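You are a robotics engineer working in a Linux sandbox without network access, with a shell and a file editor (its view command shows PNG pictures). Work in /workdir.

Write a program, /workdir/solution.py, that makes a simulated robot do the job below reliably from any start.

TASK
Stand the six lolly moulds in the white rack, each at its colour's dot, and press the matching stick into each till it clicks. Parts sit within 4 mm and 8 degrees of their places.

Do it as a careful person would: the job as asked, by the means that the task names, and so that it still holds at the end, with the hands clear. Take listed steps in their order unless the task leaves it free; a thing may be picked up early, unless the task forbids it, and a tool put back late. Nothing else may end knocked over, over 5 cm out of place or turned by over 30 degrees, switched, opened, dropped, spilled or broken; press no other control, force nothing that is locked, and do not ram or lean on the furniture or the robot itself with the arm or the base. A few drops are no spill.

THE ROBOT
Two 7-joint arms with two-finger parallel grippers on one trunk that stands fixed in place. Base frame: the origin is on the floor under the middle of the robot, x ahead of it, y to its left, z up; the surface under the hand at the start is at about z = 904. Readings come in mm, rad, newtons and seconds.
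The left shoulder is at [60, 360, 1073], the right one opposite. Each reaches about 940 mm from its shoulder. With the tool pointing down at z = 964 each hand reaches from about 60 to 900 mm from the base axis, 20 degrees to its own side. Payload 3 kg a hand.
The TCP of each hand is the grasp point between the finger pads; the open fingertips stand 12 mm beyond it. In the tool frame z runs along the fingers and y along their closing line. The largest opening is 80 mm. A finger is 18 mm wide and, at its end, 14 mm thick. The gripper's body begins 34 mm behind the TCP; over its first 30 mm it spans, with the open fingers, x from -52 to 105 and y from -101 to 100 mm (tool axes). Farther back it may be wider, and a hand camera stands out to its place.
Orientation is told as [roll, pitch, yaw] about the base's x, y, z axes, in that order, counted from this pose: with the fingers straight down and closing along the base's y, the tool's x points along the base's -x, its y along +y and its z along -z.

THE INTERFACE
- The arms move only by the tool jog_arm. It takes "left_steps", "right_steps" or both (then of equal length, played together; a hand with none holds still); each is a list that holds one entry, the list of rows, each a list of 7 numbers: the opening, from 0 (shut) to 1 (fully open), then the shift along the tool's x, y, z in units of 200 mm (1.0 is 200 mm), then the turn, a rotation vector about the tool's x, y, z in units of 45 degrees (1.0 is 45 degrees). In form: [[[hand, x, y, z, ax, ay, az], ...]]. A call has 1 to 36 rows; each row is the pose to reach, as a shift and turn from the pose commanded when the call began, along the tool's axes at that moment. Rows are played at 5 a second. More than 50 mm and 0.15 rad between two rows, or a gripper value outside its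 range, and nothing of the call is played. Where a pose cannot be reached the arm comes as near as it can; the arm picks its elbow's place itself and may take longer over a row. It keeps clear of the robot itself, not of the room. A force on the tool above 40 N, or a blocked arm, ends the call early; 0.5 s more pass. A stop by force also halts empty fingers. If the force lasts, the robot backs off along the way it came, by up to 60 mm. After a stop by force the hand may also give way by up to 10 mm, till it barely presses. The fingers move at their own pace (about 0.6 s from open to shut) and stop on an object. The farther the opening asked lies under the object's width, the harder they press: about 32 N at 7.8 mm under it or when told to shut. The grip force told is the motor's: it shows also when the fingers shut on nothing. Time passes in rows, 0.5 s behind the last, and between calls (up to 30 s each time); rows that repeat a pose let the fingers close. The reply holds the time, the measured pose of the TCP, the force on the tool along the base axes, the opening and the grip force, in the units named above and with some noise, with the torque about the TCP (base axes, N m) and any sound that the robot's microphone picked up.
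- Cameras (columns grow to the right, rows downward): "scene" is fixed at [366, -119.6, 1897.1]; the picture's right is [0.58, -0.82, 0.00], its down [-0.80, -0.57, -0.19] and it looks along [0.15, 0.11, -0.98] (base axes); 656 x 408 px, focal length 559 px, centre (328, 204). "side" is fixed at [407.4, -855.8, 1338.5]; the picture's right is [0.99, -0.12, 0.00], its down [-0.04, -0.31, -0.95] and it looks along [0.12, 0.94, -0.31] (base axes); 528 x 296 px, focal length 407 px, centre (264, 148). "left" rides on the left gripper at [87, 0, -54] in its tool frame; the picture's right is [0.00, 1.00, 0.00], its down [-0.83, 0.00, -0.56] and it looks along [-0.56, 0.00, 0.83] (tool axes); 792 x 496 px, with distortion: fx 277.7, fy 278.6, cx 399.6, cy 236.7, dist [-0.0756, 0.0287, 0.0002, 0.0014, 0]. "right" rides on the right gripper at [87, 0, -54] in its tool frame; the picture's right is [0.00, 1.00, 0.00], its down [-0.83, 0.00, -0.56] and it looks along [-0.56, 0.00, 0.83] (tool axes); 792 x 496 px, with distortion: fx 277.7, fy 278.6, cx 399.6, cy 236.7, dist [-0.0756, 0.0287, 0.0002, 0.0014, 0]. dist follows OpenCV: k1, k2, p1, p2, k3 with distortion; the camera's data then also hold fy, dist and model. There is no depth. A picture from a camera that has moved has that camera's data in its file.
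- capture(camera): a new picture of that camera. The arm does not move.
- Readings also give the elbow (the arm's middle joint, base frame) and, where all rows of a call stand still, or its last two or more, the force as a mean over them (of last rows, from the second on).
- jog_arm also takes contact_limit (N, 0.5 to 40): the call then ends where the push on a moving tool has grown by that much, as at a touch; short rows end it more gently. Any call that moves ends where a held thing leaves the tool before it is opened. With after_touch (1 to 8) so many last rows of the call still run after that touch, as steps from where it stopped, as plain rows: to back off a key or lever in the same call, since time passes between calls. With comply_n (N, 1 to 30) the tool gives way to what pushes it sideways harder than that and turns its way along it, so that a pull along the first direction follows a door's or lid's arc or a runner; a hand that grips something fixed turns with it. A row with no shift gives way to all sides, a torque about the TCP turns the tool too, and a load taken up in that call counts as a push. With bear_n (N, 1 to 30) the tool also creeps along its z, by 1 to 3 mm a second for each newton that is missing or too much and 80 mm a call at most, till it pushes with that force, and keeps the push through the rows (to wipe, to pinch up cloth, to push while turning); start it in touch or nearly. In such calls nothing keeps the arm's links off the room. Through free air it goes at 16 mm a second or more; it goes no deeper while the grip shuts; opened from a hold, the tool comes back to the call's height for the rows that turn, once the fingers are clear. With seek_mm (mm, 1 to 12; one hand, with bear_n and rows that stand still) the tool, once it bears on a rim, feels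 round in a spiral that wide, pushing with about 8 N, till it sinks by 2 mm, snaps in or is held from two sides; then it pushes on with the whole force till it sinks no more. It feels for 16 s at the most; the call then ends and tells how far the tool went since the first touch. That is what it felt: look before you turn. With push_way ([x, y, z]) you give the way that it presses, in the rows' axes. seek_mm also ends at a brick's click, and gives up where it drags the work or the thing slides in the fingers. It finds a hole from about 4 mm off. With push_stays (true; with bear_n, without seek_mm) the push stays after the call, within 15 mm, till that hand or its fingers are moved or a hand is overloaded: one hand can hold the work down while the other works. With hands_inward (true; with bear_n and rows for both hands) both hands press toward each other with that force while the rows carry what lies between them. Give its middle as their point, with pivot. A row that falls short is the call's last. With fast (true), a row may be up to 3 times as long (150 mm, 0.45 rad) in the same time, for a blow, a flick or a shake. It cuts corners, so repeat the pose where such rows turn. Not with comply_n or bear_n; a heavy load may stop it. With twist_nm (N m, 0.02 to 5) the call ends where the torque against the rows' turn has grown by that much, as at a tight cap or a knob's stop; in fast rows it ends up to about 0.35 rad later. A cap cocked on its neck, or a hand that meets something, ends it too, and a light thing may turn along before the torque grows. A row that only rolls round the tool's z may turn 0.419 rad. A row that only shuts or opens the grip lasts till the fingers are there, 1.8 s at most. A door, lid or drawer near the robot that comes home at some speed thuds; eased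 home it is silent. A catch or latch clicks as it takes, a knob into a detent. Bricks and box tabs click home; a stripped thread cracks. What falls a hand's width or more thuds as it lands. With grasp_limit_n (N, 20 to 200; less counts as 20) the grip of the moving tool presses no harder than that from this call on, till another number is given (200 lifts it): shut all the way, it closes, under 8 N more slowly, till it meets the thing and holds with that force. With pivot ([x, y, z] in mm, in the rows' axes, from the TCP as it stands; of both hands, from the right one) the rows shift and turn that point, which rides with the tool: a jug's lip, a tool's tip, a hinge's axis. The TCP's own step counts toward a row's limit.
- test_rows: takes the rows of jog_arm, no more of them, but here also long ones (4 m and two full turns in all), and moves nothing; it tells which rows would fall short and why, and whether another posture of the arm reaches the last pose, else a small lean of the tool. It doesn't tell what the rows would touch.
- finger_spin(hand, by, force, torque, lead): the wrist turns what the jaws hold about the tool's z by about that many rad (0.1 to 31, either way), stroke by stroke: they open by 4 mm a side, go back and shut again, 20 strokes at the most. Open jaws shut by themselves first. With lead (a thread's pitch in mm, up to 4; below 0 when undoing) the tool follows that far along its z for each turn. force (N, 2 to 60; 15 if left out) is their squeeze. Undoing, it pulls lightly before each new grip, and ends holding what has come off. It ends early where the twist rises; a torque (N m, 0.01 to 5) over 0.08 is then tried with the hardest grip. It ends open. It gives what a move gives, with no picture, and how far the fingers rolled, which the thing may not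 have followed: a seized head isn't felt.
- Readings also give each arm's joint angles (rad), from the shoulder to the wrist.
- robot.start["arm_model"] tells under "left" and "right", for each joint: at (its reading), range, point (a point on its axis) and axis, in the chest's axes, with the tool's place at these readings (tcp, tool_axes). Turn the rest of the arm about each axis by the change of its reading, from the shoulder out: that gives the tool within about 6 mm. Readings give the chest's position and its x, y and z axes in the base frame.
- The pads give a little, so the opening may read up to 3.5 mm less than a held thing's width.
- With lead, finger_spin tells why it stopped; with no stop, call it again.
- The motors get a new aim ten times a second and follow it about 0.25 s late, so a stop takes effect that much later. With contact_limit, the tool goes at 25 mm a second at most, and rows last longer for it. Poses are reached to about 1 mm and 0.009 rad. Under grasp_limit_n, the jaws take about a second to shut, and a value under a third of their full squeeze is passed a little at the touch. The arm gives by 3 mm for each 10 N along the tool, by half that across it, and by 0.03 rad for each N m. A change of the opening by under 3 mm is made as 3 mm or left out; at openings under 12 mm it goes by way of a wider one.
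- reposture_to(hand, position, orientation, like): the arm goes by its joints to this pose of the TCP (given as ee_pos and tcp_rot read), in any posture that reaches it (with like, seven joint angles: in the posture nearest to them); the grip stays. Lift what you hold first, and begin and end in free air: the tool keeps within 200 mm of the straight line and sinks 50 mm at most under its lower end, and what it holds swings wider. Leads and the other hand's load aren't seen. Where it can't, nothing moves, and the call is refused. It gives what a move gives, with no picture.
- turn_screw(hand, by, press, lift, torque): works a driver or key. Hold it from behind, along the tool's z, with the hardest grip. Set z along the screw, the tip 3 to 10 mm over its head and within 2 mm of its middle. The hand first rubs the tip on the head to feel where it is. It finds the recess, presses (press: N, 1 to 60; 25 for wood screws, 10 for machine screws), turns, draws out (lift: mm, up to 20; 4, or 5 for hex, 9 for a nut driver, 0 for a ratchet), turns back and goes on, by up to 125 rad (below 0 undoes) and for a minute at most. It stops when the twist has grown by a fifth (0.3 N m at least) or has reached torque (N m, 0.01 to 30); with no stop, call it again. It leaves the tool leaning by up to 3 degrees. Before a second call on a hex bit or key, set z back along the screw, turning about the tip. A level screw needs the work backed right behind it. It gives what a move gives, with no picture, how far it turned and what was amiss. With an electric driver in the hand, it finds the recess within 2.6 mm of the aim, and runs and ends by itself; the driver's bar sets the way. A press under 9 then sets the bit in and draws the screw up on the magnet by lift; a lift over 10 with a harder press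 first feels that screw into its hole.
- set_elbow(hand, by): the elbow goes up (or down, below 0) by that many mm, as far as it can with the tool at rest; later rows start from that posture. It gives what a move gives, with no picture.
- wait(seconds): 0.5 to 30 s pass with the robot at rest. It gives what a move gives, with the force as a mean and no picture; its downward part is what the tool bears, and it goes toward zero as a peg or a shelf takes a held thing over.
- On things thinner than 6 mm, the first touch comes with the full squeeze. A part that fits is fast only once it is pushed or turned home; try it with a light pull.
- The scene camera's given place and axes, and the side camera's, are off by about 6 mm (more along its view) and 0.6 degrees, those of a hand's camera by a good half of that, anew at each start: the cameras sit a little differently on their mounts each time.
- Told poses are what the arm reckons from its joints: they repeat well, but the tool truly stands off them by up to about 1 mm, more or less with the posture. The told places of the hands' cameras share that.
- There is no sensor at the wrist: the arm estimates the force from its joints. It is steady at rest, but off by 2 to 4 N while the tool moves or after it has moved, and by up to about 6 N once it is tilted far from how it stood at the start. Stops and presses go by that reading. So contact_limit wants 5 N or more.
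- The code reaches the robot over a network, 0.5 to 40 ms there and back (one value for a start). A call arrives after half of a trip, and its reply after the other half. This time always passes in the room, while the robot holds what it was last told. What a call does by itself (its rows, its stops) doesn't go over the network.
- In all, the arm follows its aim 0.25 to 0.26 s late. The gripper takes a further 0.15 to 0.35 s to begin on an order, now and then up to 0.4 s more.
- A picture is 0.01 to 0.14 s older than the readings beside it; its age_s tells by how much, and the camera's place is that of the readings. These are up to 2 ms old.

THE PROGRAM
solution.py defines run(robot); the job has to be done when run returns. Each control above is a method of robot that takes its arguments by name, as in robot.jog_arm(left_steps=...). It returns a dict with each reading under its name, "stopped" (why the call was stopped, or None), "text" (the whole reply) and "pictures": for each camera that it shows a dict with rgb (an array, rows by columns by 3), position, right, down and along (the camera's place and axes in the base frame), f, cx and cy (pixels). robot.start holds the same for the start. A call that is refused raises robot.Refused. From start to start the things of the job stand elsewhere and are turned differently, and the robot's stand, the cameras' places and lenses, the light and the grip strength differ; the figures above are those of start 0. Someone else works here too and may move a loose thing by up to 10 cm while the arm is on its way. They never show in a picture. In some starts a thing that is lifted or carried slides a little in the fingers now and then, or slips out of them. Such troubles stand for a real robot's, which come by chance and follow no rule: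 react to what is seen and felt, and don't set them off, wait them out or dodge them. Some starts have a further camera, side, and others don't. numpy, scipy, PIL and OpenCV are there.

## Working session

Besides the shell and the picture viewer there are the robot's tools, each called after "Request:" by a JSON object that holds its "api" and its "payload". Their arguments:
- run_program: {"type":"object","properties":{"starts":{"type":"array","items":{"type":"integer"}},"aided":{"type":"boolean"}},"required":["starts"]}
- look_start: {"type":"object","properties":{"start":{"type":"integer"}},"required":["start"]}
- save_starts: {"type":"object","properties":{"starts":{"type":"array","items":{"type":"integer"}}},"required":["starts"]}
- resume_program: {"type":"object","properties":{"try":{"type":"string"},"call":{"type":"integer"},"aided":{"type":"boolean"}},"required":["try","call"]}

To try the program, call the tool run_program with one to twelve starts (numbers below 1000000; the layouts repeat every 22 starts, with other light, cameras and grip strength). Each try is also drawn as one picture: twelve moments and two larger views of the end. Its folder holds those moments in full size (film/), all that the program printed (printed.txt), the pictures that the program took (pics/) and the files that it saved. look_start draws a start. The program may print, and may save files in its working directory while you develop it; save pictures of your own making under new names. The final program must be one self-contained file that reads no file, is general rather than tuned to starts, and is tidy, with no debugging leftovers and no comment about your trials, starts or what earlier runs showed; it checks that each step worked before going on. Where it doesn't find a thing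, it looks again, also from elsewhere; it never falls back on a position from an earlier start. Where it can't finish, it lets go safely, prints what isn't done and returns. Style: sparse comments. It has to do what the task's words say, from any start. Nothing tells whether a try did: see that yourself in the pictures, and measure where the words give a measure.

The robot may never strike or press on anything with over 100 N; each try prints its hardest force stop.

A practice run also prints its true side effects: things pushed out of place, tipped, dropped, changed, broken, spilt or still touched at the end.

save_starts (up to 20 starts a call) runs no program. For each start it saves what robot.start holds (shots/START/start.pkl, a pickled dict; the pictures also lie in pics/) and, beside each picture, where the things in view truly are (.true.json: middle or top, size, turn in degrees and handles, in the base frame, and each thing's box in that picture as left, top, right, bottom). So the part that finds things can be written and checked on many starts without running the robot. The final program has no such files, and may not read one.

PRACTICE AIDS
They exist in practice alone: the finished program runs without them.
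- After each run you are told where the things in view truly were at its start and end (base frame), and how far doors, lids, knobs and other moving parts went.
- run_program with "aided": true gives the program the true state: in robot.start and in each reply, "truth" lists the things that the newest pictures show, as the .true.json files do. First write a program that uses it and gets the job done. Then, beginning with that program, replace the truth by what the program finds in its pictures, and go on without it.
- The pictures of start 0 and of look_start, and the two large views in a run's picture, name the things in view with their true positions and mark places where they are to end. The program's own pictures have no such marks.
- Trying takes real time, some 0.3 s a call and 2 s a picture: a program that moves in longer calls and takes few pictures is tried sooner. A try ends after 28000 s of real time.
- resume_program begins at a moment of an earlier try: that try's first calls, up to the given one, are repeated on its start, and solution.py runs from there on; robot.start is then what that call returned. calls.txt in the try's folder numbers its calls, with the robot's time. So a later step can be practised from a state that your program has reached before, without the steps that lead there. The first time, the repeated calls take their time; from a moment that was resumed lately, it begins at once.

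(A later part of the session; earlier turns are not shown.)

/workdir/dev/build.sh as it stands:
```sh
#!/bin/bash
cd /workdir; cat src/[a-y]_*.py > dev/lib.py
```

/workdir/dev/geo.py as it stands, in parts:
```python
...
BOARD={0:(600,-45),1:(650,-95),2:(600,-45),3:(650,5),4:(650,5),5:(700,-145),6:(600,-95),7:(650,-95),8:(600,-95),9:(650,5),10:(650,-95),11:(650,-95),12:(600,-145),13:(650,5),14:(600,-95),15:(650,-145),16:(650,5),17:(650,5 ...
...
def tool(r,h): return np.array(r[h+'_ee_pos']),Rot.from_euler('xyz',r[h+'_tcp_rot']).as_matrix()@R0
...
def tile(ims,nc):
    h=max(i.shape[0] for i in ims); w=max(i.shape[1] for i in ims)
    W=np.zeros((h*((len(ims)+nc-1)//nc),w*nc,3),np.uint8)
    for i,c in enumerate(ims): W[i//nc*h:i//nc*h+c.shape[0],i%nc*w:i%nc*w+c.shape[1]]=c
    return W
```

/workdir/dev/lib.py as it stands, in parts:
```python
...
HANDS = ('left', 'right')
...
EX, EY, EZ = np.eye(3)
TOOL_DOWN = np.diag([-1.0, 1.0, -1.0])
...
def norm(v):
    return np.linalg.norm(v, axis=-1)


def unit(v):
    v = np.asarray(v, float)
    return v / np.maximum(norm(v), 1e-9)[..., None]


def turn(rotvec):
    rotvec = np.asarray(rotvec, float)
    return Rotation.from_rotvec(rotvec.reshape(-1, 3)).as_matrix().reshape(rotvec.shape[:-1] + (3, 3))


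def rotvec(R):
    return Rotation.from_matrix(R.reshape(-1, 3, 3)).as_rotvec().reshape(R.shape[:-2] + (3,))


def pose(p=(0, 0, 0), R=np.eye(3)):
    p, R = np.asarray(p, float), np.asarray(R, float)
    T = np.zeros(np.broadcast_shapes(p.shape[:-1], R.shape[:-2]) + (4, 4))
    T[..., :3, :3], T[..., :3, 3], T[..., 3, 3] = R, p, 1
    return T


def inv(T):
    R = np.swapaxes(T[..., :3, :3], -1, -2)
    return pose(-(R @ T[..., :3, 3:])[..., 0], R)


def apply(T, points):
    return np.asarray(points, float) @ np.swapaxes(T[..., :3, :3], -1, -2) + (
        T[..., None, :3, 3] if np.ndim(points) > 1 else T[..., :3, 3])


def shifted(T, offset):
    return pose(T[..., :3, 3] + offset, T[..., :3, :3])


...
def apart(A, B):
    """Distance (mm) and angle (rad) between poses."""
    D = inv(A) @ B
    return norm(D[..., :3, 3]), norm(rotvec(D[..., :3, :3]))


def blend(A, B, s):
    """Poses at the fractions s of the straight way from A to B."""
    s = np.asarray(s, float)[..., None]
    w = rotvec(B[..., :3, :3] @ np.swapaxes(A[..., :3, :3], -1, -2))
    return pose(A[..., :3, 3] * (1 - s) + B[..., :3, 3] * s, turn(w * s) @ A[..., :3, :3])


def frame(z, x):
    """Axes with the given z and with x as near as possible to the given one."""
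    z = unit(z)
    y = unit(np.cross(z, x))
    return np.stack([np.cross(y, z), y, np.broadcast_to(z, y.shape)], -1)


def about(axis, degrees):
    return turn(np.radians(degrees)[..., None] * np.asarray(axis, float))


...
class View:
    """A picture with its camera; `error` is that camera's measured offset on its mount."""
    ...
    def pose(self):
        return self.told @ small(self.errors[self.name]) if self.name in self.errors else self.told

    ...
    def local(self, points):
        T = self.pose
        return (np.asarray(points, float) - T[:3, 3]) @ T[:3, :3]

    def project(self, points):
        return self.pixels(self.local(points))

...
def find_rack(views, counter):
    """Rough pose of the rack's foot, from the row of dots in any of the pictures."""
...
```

```bash
cd /workdir; cat > src/b_shapes.py <<'E'
# ---------------------------------------------------------------- shapes

class Solids:
    """Boxes with rounded edges; their poses may have leading axes for many cases at once."""

    def __init__(self, T, half, radius):
        self.T, self.half, self.radius = T, half, radius

    def __add__(self, other):
        cases = np.broadcast_shapes(self.T.shape[:-3], other.T.shape[:-3])
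        return Solids(np.concatenate([np.broadcast_to(s.T, cases + s.T.shape[-3:]) for s in (self, other)], -3),
                      np.vstack([self.half, other.half]), np.r_[self.radius, other.radius])

    def at(self, T):
        return Solids(T[..., None, :, :] @ self.T, self.half, self.radius)

    def grown(self, margin):
        return Solids(self.T, self.half, self.radius + margin)

    def bounds(self):
        reach = (np.abs(self.T[..., :3, :3]) * self.half[:, None]).sum(-1) + self.radius[:, None]
        return self.T[..., :3, 3] - reach, self.T[..., :3, 3] + reach

    def clearance(self, fixed, limit):
        """For each case a lower bound of the gap to the fixed solids, up to `limit`."""
        cases = self.T.shape[:-3]
        T = self.T.reshape((-1,) + self.T.shape[-3:])
        low, high = (b.reshape(len(T), -1, 3) for b in self.bounds())
        result = np.full(len(T), float(limit))
        for k, (start, end) in enumerate(zip(*fixed.bounds())):
            near = True
            for axis in (2, 0, 1):
                near = near & (low[..., axis] < end[axis] + limit) & (high[..., axis] > start[axis] - limit)
            case, box = np.nonzero(near)
            if len(case):
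                gaps = box_gaps(inv(fixed.T[k]) @ T[case, box], fixed.half[k], self.half[box])
                np.minimum.at(result, case, gaps - fixed.radius[k] - self.radius[box])
        return result.reshape(cases)

    def hide(self, eye, points):
        """Which points lie behind one of the solids, seen from the eye."""
        hidden = np.zeros(points.shape[:-1], bool)
        for T, half, radius in zip(inv(self.T), self.half, self.radius):
            start = apply(T, eye)
            way = points @ T[:3, :3].T + T[:3, 3] - start + 1e-9
            middle, spread = -start / way, (half + radius) / np.abs(way)
            enter, leave = (middle - spread).max(-1), (middle + spread).min(-1)
            hidden |= (enter < leave) & (enter < 1) & (leave > 0)
        return hidden


def boxes(*rows):
    """Solids from rows of x0, x1, y0, y1, z0, z1 and, if rounded, the radius."""
    rows = np.array([(*row, 0)[:7] for row in rows], float).reshape(-1, 7)
    low, high, radius = rows[:, 0:6:2], rows[:, 1:6:2], rows[:, 6]
    return Solids(pose((low + high) / 2), np.maximum((high - low) / 2 - radius[:, None], 0), radius)


def box_gaps(T, a, b):
    """Separation of boxes b, at the poses T, from the box a at the origin."""
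    R, t = T[:, :3, :3], T[:, :3, 3]
    A = np.abs(R)
    faces = np.stack([np.abs(t) - a - (A * b[:, None]).sum(2),
                      np.abs((t[:, :, None] * R).sum(1)) - b - a @ A])
    gap = np.where(faces.max(-1) > 0, norm(np.maximum(faces, 0)), faces.max(-1)).max(0)
    i, j = [1, 2, 0], [2, 0, 1]
    edges = (np.abs(t[:, j, None] * R[:, i] - t[:, i, None] * R[:, j])
             - a[i, None] * A[:, j] - a[j, None] * A[:, i]
             - b[:, None, i] * A[:, :, j] - b[:, None, j] * A[:, :, i])
    edges = np.where(A < 0.999, edges / np.sqrt(np.maximum(1 - A * A, 1e-6)), -np.inf)
    return np.maximum(gap, edges.max((1, 2)))


def yawed(x, y, degrees):
    return pose((x, y, 0), about(EZ, degrees))


# The rack's frame: origin under its middle, y along the row of slots, x away from the dots.
PITCH, RACK_TOP, DOT_X, SEAT = 54.0, 52.0, -23.0, 7.0
SLOT_Y = (np.arange(6) - 2.5) * PITCH
RACK = boxes((-36, 36, -168, 168, 0, 12), (-34, 22, -168, 168, 0, RACK_TOP))

# The kitchen's frame: origin on the counter under the middle of the board, axes as the rack's.
COUNTER_HEIGHT, BOARD_THICKNESS = 904.0, 10.0
RACK_ON_BOARD = pose((4, 0, BOARD_THICKNESS))
SURFACES = (boxes((-380, 400, -1200, 1200, -60, 0), (-140, 140, -185, 185, 0, BOARD_THICKNESS))
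            + boxes((-110, 110, -85, 85, 0, 18)).at(yawed(-40, -335, -6)))
HOLDERS = boxes((-133, -99, -168, 168, 10, 64), (95, 131, -168, 168, 10, 30))
NEIGHBOURS = boxes(
    (-93, 177, 240, 410, -30, 190, 25), (-125, -90, 275, 370, 20, 175, 8),      # toaster
    (-75, 115, 460, 685, -40, 220, 40),                                         # kettle
    (85, 205, -460, -335, -50, 150, 45), (133, 157, -345, -288, 25, 135, 8),    # jug
    (-150, -40, -560, -450, -30, 100, 30),                                      # mug
    (231, 291, -27, 33, -30, 80, 22),                                           # timer
    (181, 331, -239, -89, -15, 135, 62), (206, 246, -110, -32, 40, 146, 12),    # teapot
    (215, 330, -480, -250, 0, 220),                                             # packet
    (305, 400, -1200, 1200, 0, 900),                                            # wall
    (21, 400, -22, 1200, 522, 1200), (159, 400, -1200, -71, 500, 530))          # cupboard, shelf

# In the tool's frame; a finger's y counts from its pad.
FINGER = boxes((-9, 9, 0, 15, -8, 12), (-10, 10, 0, 21, -19, -6), (-10.5, 10.5, 0, 27, -34, -17))
PALM = boxes((-21, 21, -102, 102, -108, -33, 6), (-52, -20, -17, 17, -80, -43, 2), (72, 108, -14, 14, -81, -46, 3),
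             (20, 86, -6, 6, -100, -66), (-45, 45, -45, 45, -215, -105, 28), (-30, 30, 0, 92, -162, -113, 18),
             (-12, 12, -108, -40, -132, -100, 10))


def fingers(gap):
    side = np.multiply.outer(np.asarray(gap, float) / 2, EY)
    return FINGER.at(pose(side)) + FINGER.at(pose(-side, about(EZ, 180)))


def gripper(gap):
    return fingers(gap) + PALM
E
cat > src/d_arm.py <<'E'
# ---------------------------------------------------------------- arms

def to_swing(T):
    """A tool pose as position, lean (a level rotation vector) and yaw."""
    q = Rotation.from_matrix(T[..., :3, :3].reshape(-1, 3, 3) @ TOOL_DOWN).as_quat(canonical=True)
    yaw = 2 * np.arctan2(q[:, 2], q[:, 3])
    lean = (Rotation.from_quat(q) * Rotation.from_rotvec(-yaw[:, None] * EZ)).as_rotvec()
    return np.concatenate([T[..., :3, 3], np.c_[lean[:, :2], yaw].reshape(T.shape[:-2] + (3,))], -1)


def from_swing(s):
    return pose(s[..., :3], turn(s[..., 3:] * (1, 1, 0)) @ turn(s[..., 3:] * EZ) @ TOOL_DOWN)


def limb(a, b, radius, side, width=(0, 0)):
    half = np.array([np.ptp(width) / 2, 0, norm(b - a) / 2])
    return Solids(pose((a + b) / 2 + side * np.mean(width), frame(b - a, side))[None], half[None], np.array([radius]))


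class Arm:
    """An arm's kinematics; `track` moves the joints as little as possible, as the robot does."""

    def __init__(self, model, chest):
        self.at = np.array(model['at'])
        self.low, self.high = np.array(model['range']).T
        self.points = p = apply(chest, model['point'])
        self.axes = a = unit(model['axis']) @ chest[:3, :3].T
        self.tool = chest @ pose(model['tcp'], frame(model['tool_axes'][2], model['tool_axes'][0]))
        self.twists = np.zeros((7, 4, 4))
        self.twists[:, :3, :3], self.twists[:, :3, 3] = np.cross(np.eye(3), a[:, None]), np.cross(p, a)
        flange = apply(self.tool, (0, 0, -207))
        self.limbs = ((2, limb(p[1], p[3], 68.0, a[3])), (4, limb(p[3], p[4], 62.0, a[5])),
                      (4, limb(p[4] + 170 * a[4] * np.sign(a[4] @ (p[3] - p[4])), p[4], 48.0, a[5], (0, 82))),
                      (5, limb(p[4], flange, 52.0, a[5])),
                      (5, limb(flange, apply(self.tool, (0, 0, -245)), 48.0, a[5])))
        self.side = np.sign(p[0, 1])
        self.home = pose((330, 430 * self.side, COUNTER_HEIGHT + 290), TOOL_DOWN)
        self.rest = np.array([0, 0, 0, 2, 0, 1.4, 0])
        self.rest = self.reach(self.home[None], self.rest)[0][0]

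    def frames(self, q):
        angle = (q - self.at)[..., None, None]
        F = np.eye(4) + np.sin(angle) * self.twists + (1 - np.cos(angle)) * (self.twists @ self.twists)
        for j in range(1, 7):
            F[..., j, :, :] = F[..., j - 1, :, :] @ F[..., j, :, :]
        return F

    def forward(self, q):
        return self.frames(q)[..., 6, :, :] @ self.tool

    def solids(self, q):
        F = self.frames(q)
        return sum((solid.at(F[..., j, :, :]) for j, solid in self.limbs), boxes())

    def step(self, q, goal):
        """The joints after one step toward the goal, and the error (mm) before it."""
        F = self.frames(q)
        T = F[..., 6, :, :] @ self.tool
        axes = (F[..., :3, :3] @ self.axes[..., None])[..., 0]
        points = (F[..., :3, :3] @ self.points[..., None])[..., 0] + F[..., :3, 3]
        J = np.concatenate([np.cross(axes, T[..., None, :3, 3] - points) / 300, axes], -1)
        error = np.concatenate([(goal[..., :3, 3] - T[..., :3, 3]) / 300,
                                np.cross(T[..., :3, :3], goal[..., :3, :3], axis=-2).sum(-1) / 2], -1)
        change = J @ np.linalg.solve(np.swapaxes(J, -1, -2) @ J + 1e-3 * np.eye(6), error[..., None])
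        return q + np.clip(change[..., 0], -0.5, 0.5), 300 * norm(error)

    def track(self, q, poses):
        """Joints and their strain along ways of poses (way, step, 4, 4)."""
        q, joints, misses = np.broadcast_to(q, poses.shape[:-3] + (7,)), [], []
        for k in range(poses.shape[-3]):
            for _ in range(3):
                q, miss = self.step(q, poses[..., k, :, :])
            joints.append(q)
            misses.append(miss)
        joints = np.stack(joints, -2)
        return joints, np.where(np.stack(misses, -1) < 3, self.strain(joints), np.inf)

    def strain(self, q):
        """Zero well inside the joints' ranges, infinite at their ends and with the arm stretched."""
        room = np.minimum(q - self.low, self.high - q) - 0.08
        room[..., 3] = np.minimum(room[..., 3], q[..., 3] - 0.62)
        return np.where(room.min(-1) > 0, (np.maximum(1 - room / 0.45, 0) ** 2).sum(-1), np.inf)

    def swing(self, T):
        """The swing of a pose, with the yaw that keeps the last joint in its range."""
        s = to_swing(T)
        out = s[..., :2] - self.points[0, :2]
        middle = np.arctan2(out[..., 1], out[..., 0]) - (
            self.low[6] + self.high[6]) / 2 * np.sign(self.axes[6] @ self.tool[:3, 2])
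        s[..., 5] = middle + (s[..., 5] - middle + np.pi) % (2 * np.pi) - np.pi
        return s

    def reach(self, goals, q):
        """Joints and strain at each goal, going there directly from the posture q."""
        start, end = self.swing(self.forward(q)), self.swing(goals)
        for s in np.linspace(0, 1, 8)[1:]:
            q = self.step(np.broadcast_to(q, (len(goals), 7)), from_swing(start + s * (end - start)))[0]
        q, strain = self.track(q, goals[:, None])
        return q[:, 0], strain[:, 0]
E
bash dev/build.sh; cat > dev/t_arm.py <<'E'
import sys,time,pickle; sys.path.insert(0,'/workdir/dev')
from lib import *
from geo import BOARD,start,tile
def wire(im,view,S,col):
    for T,h,r in zip(S.T,S.half,S.radius):
        # outline of the rounded box
        c=np.array(list(itertools.product((-1,1),repeat=3)))*h
        d=unit(np.random.default_rng(0).normal(size=(200,3)))*r
        P=apply(T,(c[:,None]+d).reshape(-1,3))
        if (view.local(P)[:,2]<20).any(): continue
        cv2.polylines(im,[cv2.convexHull(np.round(view.project(P)*2+.5).astype(np.int32))],True,col,1)
if __name__=='__main__':
    ims=[]
    for s,cam in ((0,'scene'),(0,'side'),(21,'scene'),(14,'side')):
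        st=start(s); v=View(cam,st['pictures'][cam],{})
        im=cv2.resize(v.rgb[...,::-1],None,fx=2,fy=2)
        chest=pose(st['chest position'],np.transpose(st['chest axes']))
        for h in HANDS:
            a=Arm(st['arm_model'][h],chest); q=np.array(st[h+'_joint angles'])
            print(np.round(a.rest,2),np.round(a.forward(a.rest)[:3,3]),np.round(a.forward(q)[:3,3]-st[h+'_ee_pos'],1))
            wire(im,v,a.solids(q),(0,255,0)); wire(im,v,gripper(80).at(a.forward(q)),(0,255,255))
        K=pose((*BOARD[s],904)); wire(im,v,(NEIGHBOURS+HOLDERS).at(K),(255,0,255))
        ims.append(im)
    cv2.imwrite('v/a.png',cv2.resize(tile(ims,2),None,fx=.75,fy=.75,interpolation=cv2.INTER_AREA))
    rng=np.random.default_rng(0); s=np.c_[rng.uniform(300,800,5000),rng.uniform(-400,200,5000),rng.uniform(920,1100,5000),rng.uniform(-.6,.6,(5000,2)),rng.uniform(-3,3,5000)]
    G=from_swing(s); print(np.abs(to_swing(G)-s).max())
    t=time.time(); q,c=a.reach(G,a.rest); print(time.time()-t,np.isfinite(c).mean())
    t=time.time(); g=gripper(40).at(G).clearance((NEIGHBOURS+HOLDERS+SURFACES).at(K),10); print(time.time()-t,(g>0).mean())
E
python3 dev/t_arm.py
```

```text
[-0.09 -0.91 -0.11  2.51 -0.08  1.54 -0.15] [ 330.  430. 1194.] [-0.4 -0.4  0.5]
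[-0.09 -0.91 -0.11  2.51 -0.08  1.54 -0.15] [ 330. -430. 1194.] [-0.  -0.1  0.7]
[-0.09 -0.91 -0.11  2.51 -0.08  1.54 -0.15] [ 330.  430. 1194.] [-0.4 -0.4  0.5]
[-0.09 -0.91 -0.11  2.51 -0.08  1.54 -0.15] [ 330. -430. 1194.] [-0.  -0.1  0.7]
[-0.09 -0.91 -0.11  2.51 -0.08  1.54 -0.15] [ 330.  430. 1194.] [-0.1 -0.3 -0.4]
[-0.09 -0.91 -0.11  2.51 -0.08  1.54 -0.15] [ 330. -430. 1194.] [-0.1 -0.2  0.5]
[-0.09 -0.91 -0.11  2.51 -0.08  1.54 -0.15] [ 330.  430. 1194.] [ 0.6 -0.5  0.2]
[-0.09 -0.91 -0.11  2.51 -0.08  1.54 -0.15] [ 330. -430. 1194.] [ 0.  -0.3  0.4]
4.440892098500626e-16
0.14092469215393066 0.7432
0.032100677490234375 0.65
```

View /workdir/v/a.png

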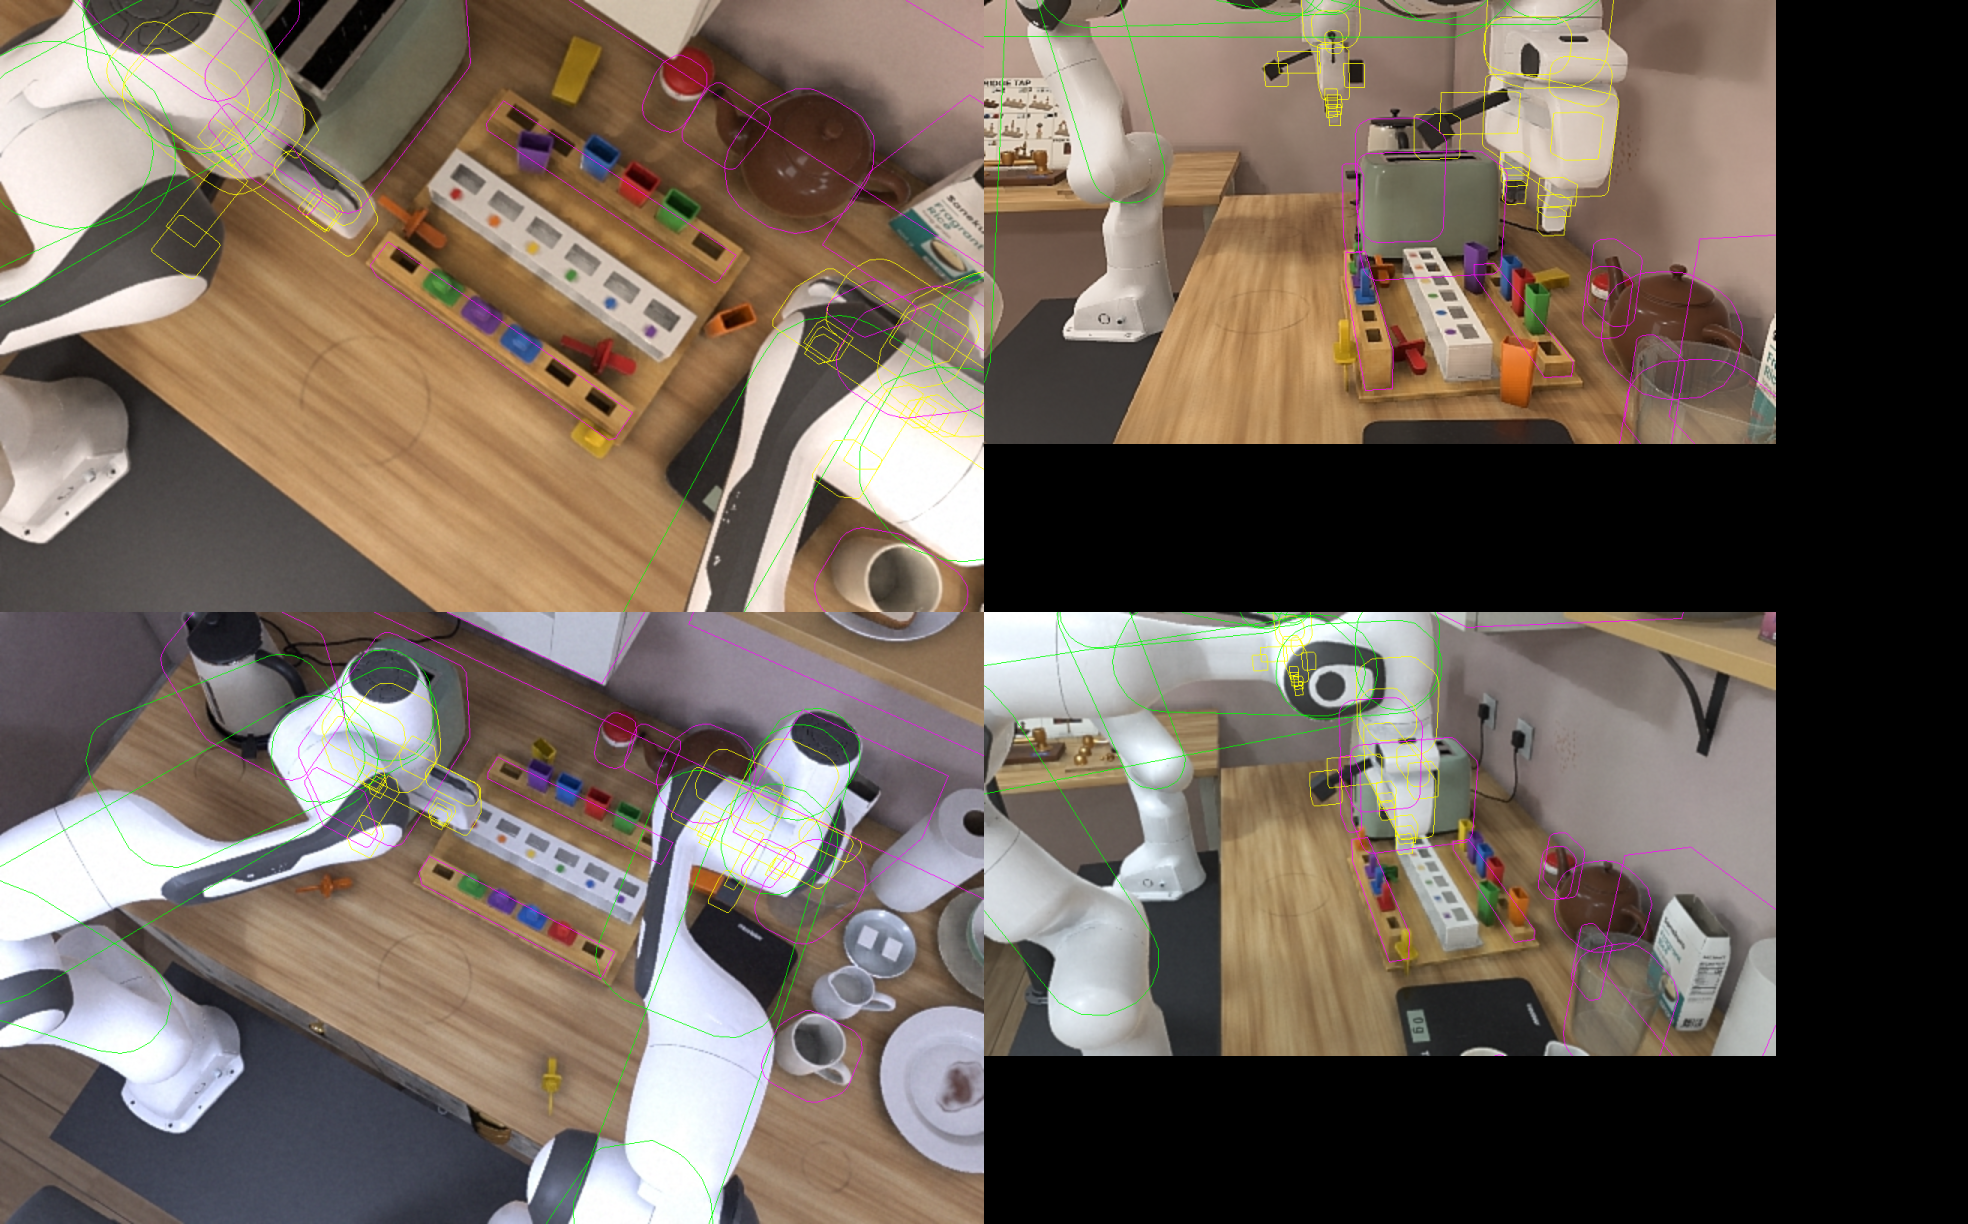

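```bash
cd /workdir; python3 - <<'E'
import re
p='src/d_arm.py'; s=open(p).read()
s=s.replace("""        flange = apply(self.tool, (0, 0, -207))
""","""        self.side = np.sign(p[0, 1])
        flange, forearm = apply(self.tool, (0, 0, -207)), a[4] * np.sign(a[4] @ (p[3] - p[4]))
""").replace("(4, limb(p[4] + 170 * a[4] * np.sign(a[4] @ (p[3] - p[4])), p[4], 48.0, a[5], (0, 82))),","(4, limb(p[4] + 170 * forearm, p[4], 48.0, -self.side * a[5], 82)),")
s=s.replace("""a[5])))
        self.side = np.sign(p[0, 1])
""","""a[5])))
""")
s=s.replace("""width=(0, 0)):
    half = np.array([np.ptp(width) / 2, 0, norm(b - a) / 2])
    return Solids(pose((a + b) / 2 + side * np.mean(width), frame""","""width=0):
    half = np.array([width / 2, 0, norm(b - a) / 2])
    return Solids(pose((a + b + side * width) / 2, frame""")
open(p,'w').write(s)
p='src/b_shapes.py'; s=open(p).read()
s=s.replace("""(-30, 30, 0, 92, -162, -113, 18),
             (-12, 12, -108, -40, -132, -100, 10))""","""(-30, 30, -92, 92, -162, -113, 18),
             (-12, 12, -108, 108, -132, -100, 10))""")
s=s.replace("""    (21, 400, -22, 1200, 522, 1200), (159, 400, -1200, -71, 500, 530))          # cupboard, shelf""",
"""    (21, 400, -22, 1200, 522, 1200),                                            # cupboard
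    (159, 400, -1200, -71, 500, 530), (235, 400, -400, -100, 330, 500))         # shelf""")
open(p,'w').write(s)
E
cat > src/e_motion.py <<'E'
# ---------------------------------------------------------------- moving

class Trouble(Exception):
    """A step that did not work out."""


def effort(swings):
    """Rows needed between neighbouring swings at full speed."""
    steps = np.diff(swings, axis=-2)
    return np.maximum(norm(steps[..., :3]) / 44, norm(steps[..., 3:]) / 0.13)


def curve(controls, t):
    t = np.asarray(t)[:, None]
    return np.hstack([(1 - t) ** 3, 3 * t * (1 - t) ** 2, 3 * t * t * (1 - t), t ** 3]) @ controls


def paced(swings, speed):
    """Poses for the rows along a way, starting and ending gently."""
    along = np.r_[0, np.cumsum(effort(swings) / speed + 1e-9)]
    count = int(np.ceil(along[-1] + 1.3))
    steps = np.minimum(1, 0.36 * np.minimum(np.arange(count) + 1, count - np.arange(count)) + 0.02)
    marks = np.cumsum(steps) / steps.sum() * along[-1]
    return from_swing(np.column_stack([np.interp(marks, along, column) for column in swings.T]))


class Body:
    """The robot's arms and cameras."""

    def __init__(self, robot):
        self.robot, self.state, self.errors = robot, robot.start, {}
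        chest = pose(self.state['chest position'], frame(self.state['chest axes'][2], self.state['chest axes'][0]))
        self.arms = {hand: Arm(self.state['arm_model'][hand], chest) for hand in HANDS}
        self.opening = {hand: self.gap(hand) for hand in HANDS}
        self.random = np.random.default_rng(0)

    def tool(self, hand):
        R = Rotation.from_euler('xyz', self.state[hand + '_tcp_rot']).as_matrix() @ TOOL_DOWN
        return pose(self.state[hand + '_ee_pos'], R)

    def joints(self, hand):
        return np.array(self.state[hand + '_joint angles'])

    def gap(self, hand):
        return float(self.state[hand + '_finger_gap'])

    def solids(self, hand):
        return self.arms[hand].solids(self.joints(hand)) + gripper(self.gap(hand)).at(self.tool(hand))

    def look(self, camera):
        view = View(camera, self.robot.capture(camera=camera)['pictures'][camera], self.errors)
        view.gaps = {hand: self.gap(hand) for hand in HANDS}
        view.robot = sum((self.solids(hand) for hand in HANDS if hand != camera), boxes())
        return view

    def play(self, hand, poses, opening=None, **options):
        """Go through the poses; returns why the move stopped early, if it did."""
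        if opening is not None:
            self.opening[hand] = float(np.clip(opening, 0, 80))
        for rows in np.array_split(poses, -(-len(poses) // 36)):
            steps = inv(self.tool(hand)) @ rows
            rows = np.c_[np.full(len(rows), self.opening[hand] / 80), steps[:, :3, 3] / 200,
                         rotvec(steps[:, :3, :3]) / (np.pi / 4)]
            self.state = self.robot.jog_arm(**{hand + '_steps': [rows.tolist()]}, **options)
            if self.state['stopped']:
                return self.state['stopped']
        return None

    def slide(self, hand, goal, speed=0.5, **options):
        way = to_swing(blend(self.tool(hand), goal, np.linspace(0, 1, 12)))
        way[:, 5] = np.unwrap(way[:, 5])
        return self.play(hand, paced(way, speed), **options)

    def grip(self, hand, opening):
        self.play(hand, self.tool(hand)[None], opening)

    def route(self, hand, q, goal, carried, world):
        """A free, smooth way from the posture q to the goal: its swings and the joints at its end."""
        arm = self.arms[hand]
        start, end = arm.swing(arm.forward(q)), arm.swing(goal)
        for count, spread in ((40, 1.0), (160, 1.8)):
            ends = np.tile(end, (count, 1))
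            ends[count * 3 // 4:, 5] -= 2 * np.pi * np.sign(end[5] - start[5]) * (abs(end[5] - start[5]) > 1.5)
            controls = start + np.linspace(0, 1, 4)[:, None] * (ends - start)[:, None]
            inner, chance = controls[1:, 1:3], self.random.random((6, count - 1, 2))
            inner[..., :3] += (np.stack([start, end])[:, :3] - inner[..., :3]) * chance[0, ..., None]
            inner[..., 3:] += (np.stack([start, end])[:, 3:] - inner[..., 3:]) * (chance[1, ..., None] * 2 - 1)
            inner[..., 0] -= 150 * spread * chance[2] ** 2
            inner[..., 1] += 50 * spread * (chance[3] - chance[4])
            inner[..., 2] += 110 * spread * (chance[5] - 0.1)
            length = effort(curve(controls, np.linspace(0, 1, 20))).sum(-1)
            swings = curve(controls, np.linspace(0, 1, int(np.clip(2 * length[0], 12, 60))))
            poses = from_swing(swings)
            joints, strain = arm.track(q, poses)
            strain[:, :2] = np.minimum(strain[:, :2], 2)
            cost = length + 4 * strain.max(1) + 4 * strain[:, -1]
            good = np.isfinite(cost)
            if good.any():
                room = np.minimum(carried.at(poses[good]).clearance(world, 30),
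                                  arm.solids(joints[good]).clearance(world, 30))
                least = np.minimum(8, np.minimum(room[:, 0], np.maximum(room[:, -1], 3)) - 1)
                cost[good] += np.where(room.min(1) > least, 25 * ((1 - room / 30) ** 2).mean(1)
                                       + 25 * (1 - room.min(1) / 30), np.inf)
                best = cost.argmin()
                if np.isfinite(cost[best]):
                    return curve(controls[best], np.linspace(0, 1, 80)), joints[best, -1]
        return None

    def travel(self, hand, goal, carried, world, speed=1.0, opening=None):
        way = self.route(hand, self.joints(hand), goal, carried, world)
        if way is None:
            raise Trouble('no free way for the %s hand' % hand)
        stopped = self.play(hand, paced(way[0], speed), opening)
        distance, angle = apart(self.tool(hand), goal)
        if stopped or distance > 8 or angle > 0.06:
            raise Trouble('the %s hand did not arrive: %s' % (hand, stopped))
E
cat > dev/x_survey.py <<'E'
import pickle,time
SURVEY=[(60,148,212,0,0,-1.57),(95,90,205,0,0,0),(-25,105,215,0,0,0.95),(-190,130,250,0,0.3,0)]
def survey_goal(b,hand,K,row,world):
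    arm=b.arms[hand]; s=np.array(row,float)*(1,arm.side,1,arm.side,1,arm.side)
    T=K@from_swing(s)
    back=unit((arm.points[0]-T[:3,3])*(1,1,0))
    G=np.array([shifted(T,back*d) for d in range(0,200,15)])
    q,c=arm.reach(G,arm.rest)
    ok=(c<0.8)&(np.minimum(gripper(80).at(G).clearance(world,20),arm.solids(q).clearance(world,20))>8)
    return G[ok.argmax()],ok.argmax()
def run(robot):
    b=Body(robot); shots=[]
    views=[View(n,p,b.errors) for n,p in robot.start['pictures'].items()]
    rack=find_rack(views,904); K=rack@inv(RACK_ON_BOARD)
    world=(NEIGHBOURS+HOLDERS+SURFACES+boxes((-380,260,-340,340,0,115))).at(K)
    def snap(c):
        r=robot.capture(camera=c); shots.append((c,{k:v for k,v in b.state.items() if k not in('pictures','text','arm_model')},dict(r['pictures'][c])))
    t0=time.time()
    b.travel('right',b.arms['right'].home,gripper(80),world+b.solids('left'))
    for hand,other in (HANDS,HANDS[::-1]):
        for row in (SURVEY if hand=='left' else SURVEY[::-1]):
            G,k=survey_goal(b,hand,K,row,world+b.solids(other))
            try: b.travel(hand,G,gripper(80),world+b.solids(other)); snap(hand)
            except Trouble as e: print(row,e)
        if hand=='left':
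            b.travel(hand,b.arms[hand].home,gripper(80),world+b.solids(other)); snap('scene')
    print(b.state['time'],round(time.time()-t0),time.strftime('%H:%M:%S'))
    pickle.dump(shots,open('shots.pkl','wb'))
E
cat > dev/fake.py <<'E'
"""Kinematic stand-in for the robot (no physics)."""
import sys,pickle,numpy as np
sys.path.insert(0,'/workdir/dev')
import lib as L
from scipy.spatial.transform import Rotation
class Fake:
    class Refused(Exception): pass
    def __init__(s,n):
        s.start=pickle.load(open(f'/workdir/shots/{n}/start.pkl','rb')); s.state=dict(s.start)
        chest=L.pose(s.start['chest position'],np.transpose(s.start['chest axes']))
        s.arms={h:L.Arm(s.start['arm_model'][h],chest) for h in L.HANDS}
        s.q={h:np.array(s.start[h+'_joint angles']) for h in L.HANDS}; s.t=0; s.calls=0
    def jog_arm(s,left_steps=None,right_steps=None,**kw):
        for h,rows in (('left',left_steps),('right',right_steps)):
            if rows is None: continue
            rows=np.array(rows[0]); assert 1<=len(rows)<=36
            a=s.arms[h]; T0=a.forward(s.q[h])
            P=T0@L.pose(rows[:,1:4]*200,L.turn(rows[:,4:]*np.pi/4))
            PP=np.concatenate([T0[None],P]); d,w=L.apart(PP[:-1],PP[1:]); assert d.max()<50 and w.max()<.15,(d,w)
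            fine=np.concatenate([L.blend(A,B,[.5,1]) for A,B in zip(PP[:-1],PP[1:])])
            q,c=a.track(s.q[h],fine); s.q[h]=q[-1]; T=a.forward(q[-1])
            s.state[h+'_ee_pos']=T[:3,3].tolist(); s.state[h+'_tcp_rot']=Rotation.from_matrix(T[:3,:3]@L.TOOL_DOWN).as_euler('xyz').tolist()
            s.state[h+'_joint angles']=q[-1].tolist(); s.state[h+'_finger_gap']=rows[-1,0]*80
            s.t+=len(rows)*.2+.5; s.calls+=1
        s.state['time']=s.t; s.state['stopped']=None
        return dict(s.state)
    def capture(s,camera): return {'pictures':{camera:s.start['pictures'][camera]}}
E
bash dev/build.sh; cat dev/lib.py dev/x_survey.py > solution.py; cd /tmp; python3 - <<'E'
import sys; sys.path[:0]=['/workdir','/workdir/dev']
import solution,fake,numpy as np
for s in range(22):
    f=fake.Fake(s); solution.run(f); print(s,np.round(f.q['left'],1),np.round(f.q['right'],1))
import lib as L
M=[]
for s in range(26):
    st=fake.Fake(s); b=L.Body(st)
    for h in L.HANDS:
        D=L.inv(L.CAMERA_MOUNT)@L.inv(b.tool(h))@L.View(h,st.start['pictures'][h],{}).told; M.append(np.r_[D[:3,3],L.rotvec(D[:3,:3])])
print(np.mean(M,0),np.std(M,0))
E
```

```text
25.800000000000004 0 00:49:30
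0 [ 0.4 -1.  -0.4  2.5 -0.4  1.6  0.2] [-0.3  0.2  0.6  1.7 -0.2  1.3 -1.2]
25.6 0 00:49:31
1 [ 0.4 -1.  -0.4  2.5 -0.3  1.6  0.1] [-0.2  0.4  0.5  1.5 -0.2  1.3 -1.3]
25.800000000000004 0 00:49:31
2 [ 0.4 -1.  -0.4  2.5 -0.4  1.6  0.2] [-0.3  0.2  0.6  1.7 -0.1  1.3 -1.2]
26.200000000000003 0 00:49:32
3 [ 0.3 -1.  -0.4  2.5 -0.3  1.6  0.1] [-0.   0.5  0.4  1.3 -0.2  1.4 -1.1]
25.800000000000004 0 00:49:33
4 [ 0.3 -1.  -0.4  2.5 -0.3  1.6  0.1] [-0.1  0.5  0.5  1.3 -0.2  1.4 -1.1]
26.400000000000002 0 00:49:34
5 [ 0.3 -1.  -0.4  2.5 -0.3  1.6  0.1] [-0.2  0.5  0.4  1.2 -0.2  1.4 -1.4]
25.6 0 00:49:35
6 [ 0.5 -1.  -0.4  2.5 -0.4  1.6  0.2] [-0.2  0.2  0.4  1.8 -0.1  1.2 -1.3]
26.2 0 00:49:36
7 [ 0.4 -1.  -0.4  2.5 -0.3  1.6  0.2] [-0.3  0.4  0.5  1.5 -0.2  1.3 -1.3]
25.6 0 00:49:37
8 [ 0.5 -1.  -0.5  2.5 -0.4  1.6  0.2] [-0.1  0.1  0.3  1.8 -0.   1.2 -1.4]
26.200000000000003 0 00:49:38
9 [ 0.3 -1.  -0.4  2.5 -0.3  1.6  0.1] [-0.1  0.5  0.5  1.4 -0.2  1.4 -1.1]
25.8 0 00:49:39
10 [ 0.4 -1.  -0.4  2.5 -0.3  1.6  0.1] [-0.3  0.4  0.5  1.5 -0.2  1.3 -1.3]
25.400000000000002 0 00:49:40
11 [ 0.5 -1.  -0.4  2.5 -0.4  1.6  0.2] [-0.2  0.4  0.5  1.5 -0.2  1.3 -1.3]
25.400000000000006 0 00:49:41
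12 [ 0.5 -1.  -0.4  2.5 -0.4  1.6  0.2] [-0.4  0.2  0.5  1.8 -0.1  1.2 -1.4]
26.000000000000004 0 00:49:42
13 [ 0.4 -1.  -0.4  2.5 -0.3  1.6  0.2] [-0.1  0.5  0.6  1.3 -0.3  1.4 -1.1]
25.6 0 00:49:43
14 [ 0.2 -1.  -0.3  2.5 -0.2  1.6  0. ] [-0.1  0.2  0.4  1.8 -0.1  1.2 -1.3]
25.800000000000004 0 00:49:44
15 [ 0.4 -1.  -0.4  2.5 -0.4  1.6  0.2] [-0.4  0.4  0.6  1.5 -0.2  1.3 -1.3]
25.800000000000004 0 00:49:45
16 [ 0.3 -1.  -0.4  2.5 -0.3  1.6  0.1] [-0.1  0.4  0.5  1.4 -0.2  1.4 -1.1]
26.200000000000003 0 00:49:46
17 [ 0.4 -1.  -0.4  2.5 -0.3  1.6  0.1] [-0.   0.4  0.4  1.4 -0.2  1.4 -1.1]
25.8 0 00:49:47
18 [ 0.3 -1.  -0.3  2.5 -0.3  1.6  0.1] [-0.3  0.4  0.5  1.5 -0.2  1.3 -1.3]
26.200000000000006 0 00:49:48
19 [ 0.3 -1.  -0.4  2.5 -0.3  1.6  0.1] [-0.2  0.6  0.5  1.2 -0.3  1.4 -1.3]
25.800000000000004 0 00:49:49
20 [ 0.3 -1.  -0.4  2.5 -0.3  1.6  0.1] [-0.2  0.4  0.6  1.5 -0.2  1.3 -1.2]
26.200000000000003 0 00:49:50
21 [ 0.5 -1.  -0.4  2.5 -0.4  1.6  0.2] [-0.2  0.2  0.6  1.7 -0.1  1.3 -1.2]
[ 1.71563074e-02 -1.55072101e-01  9.66033229e-02 -1.24818845e-03
  1.83589133e-04 -2.64923053e-05] [0.35229073 0.69775851 0.39763539 0.00105918 0.00090977 0.00116647]
```

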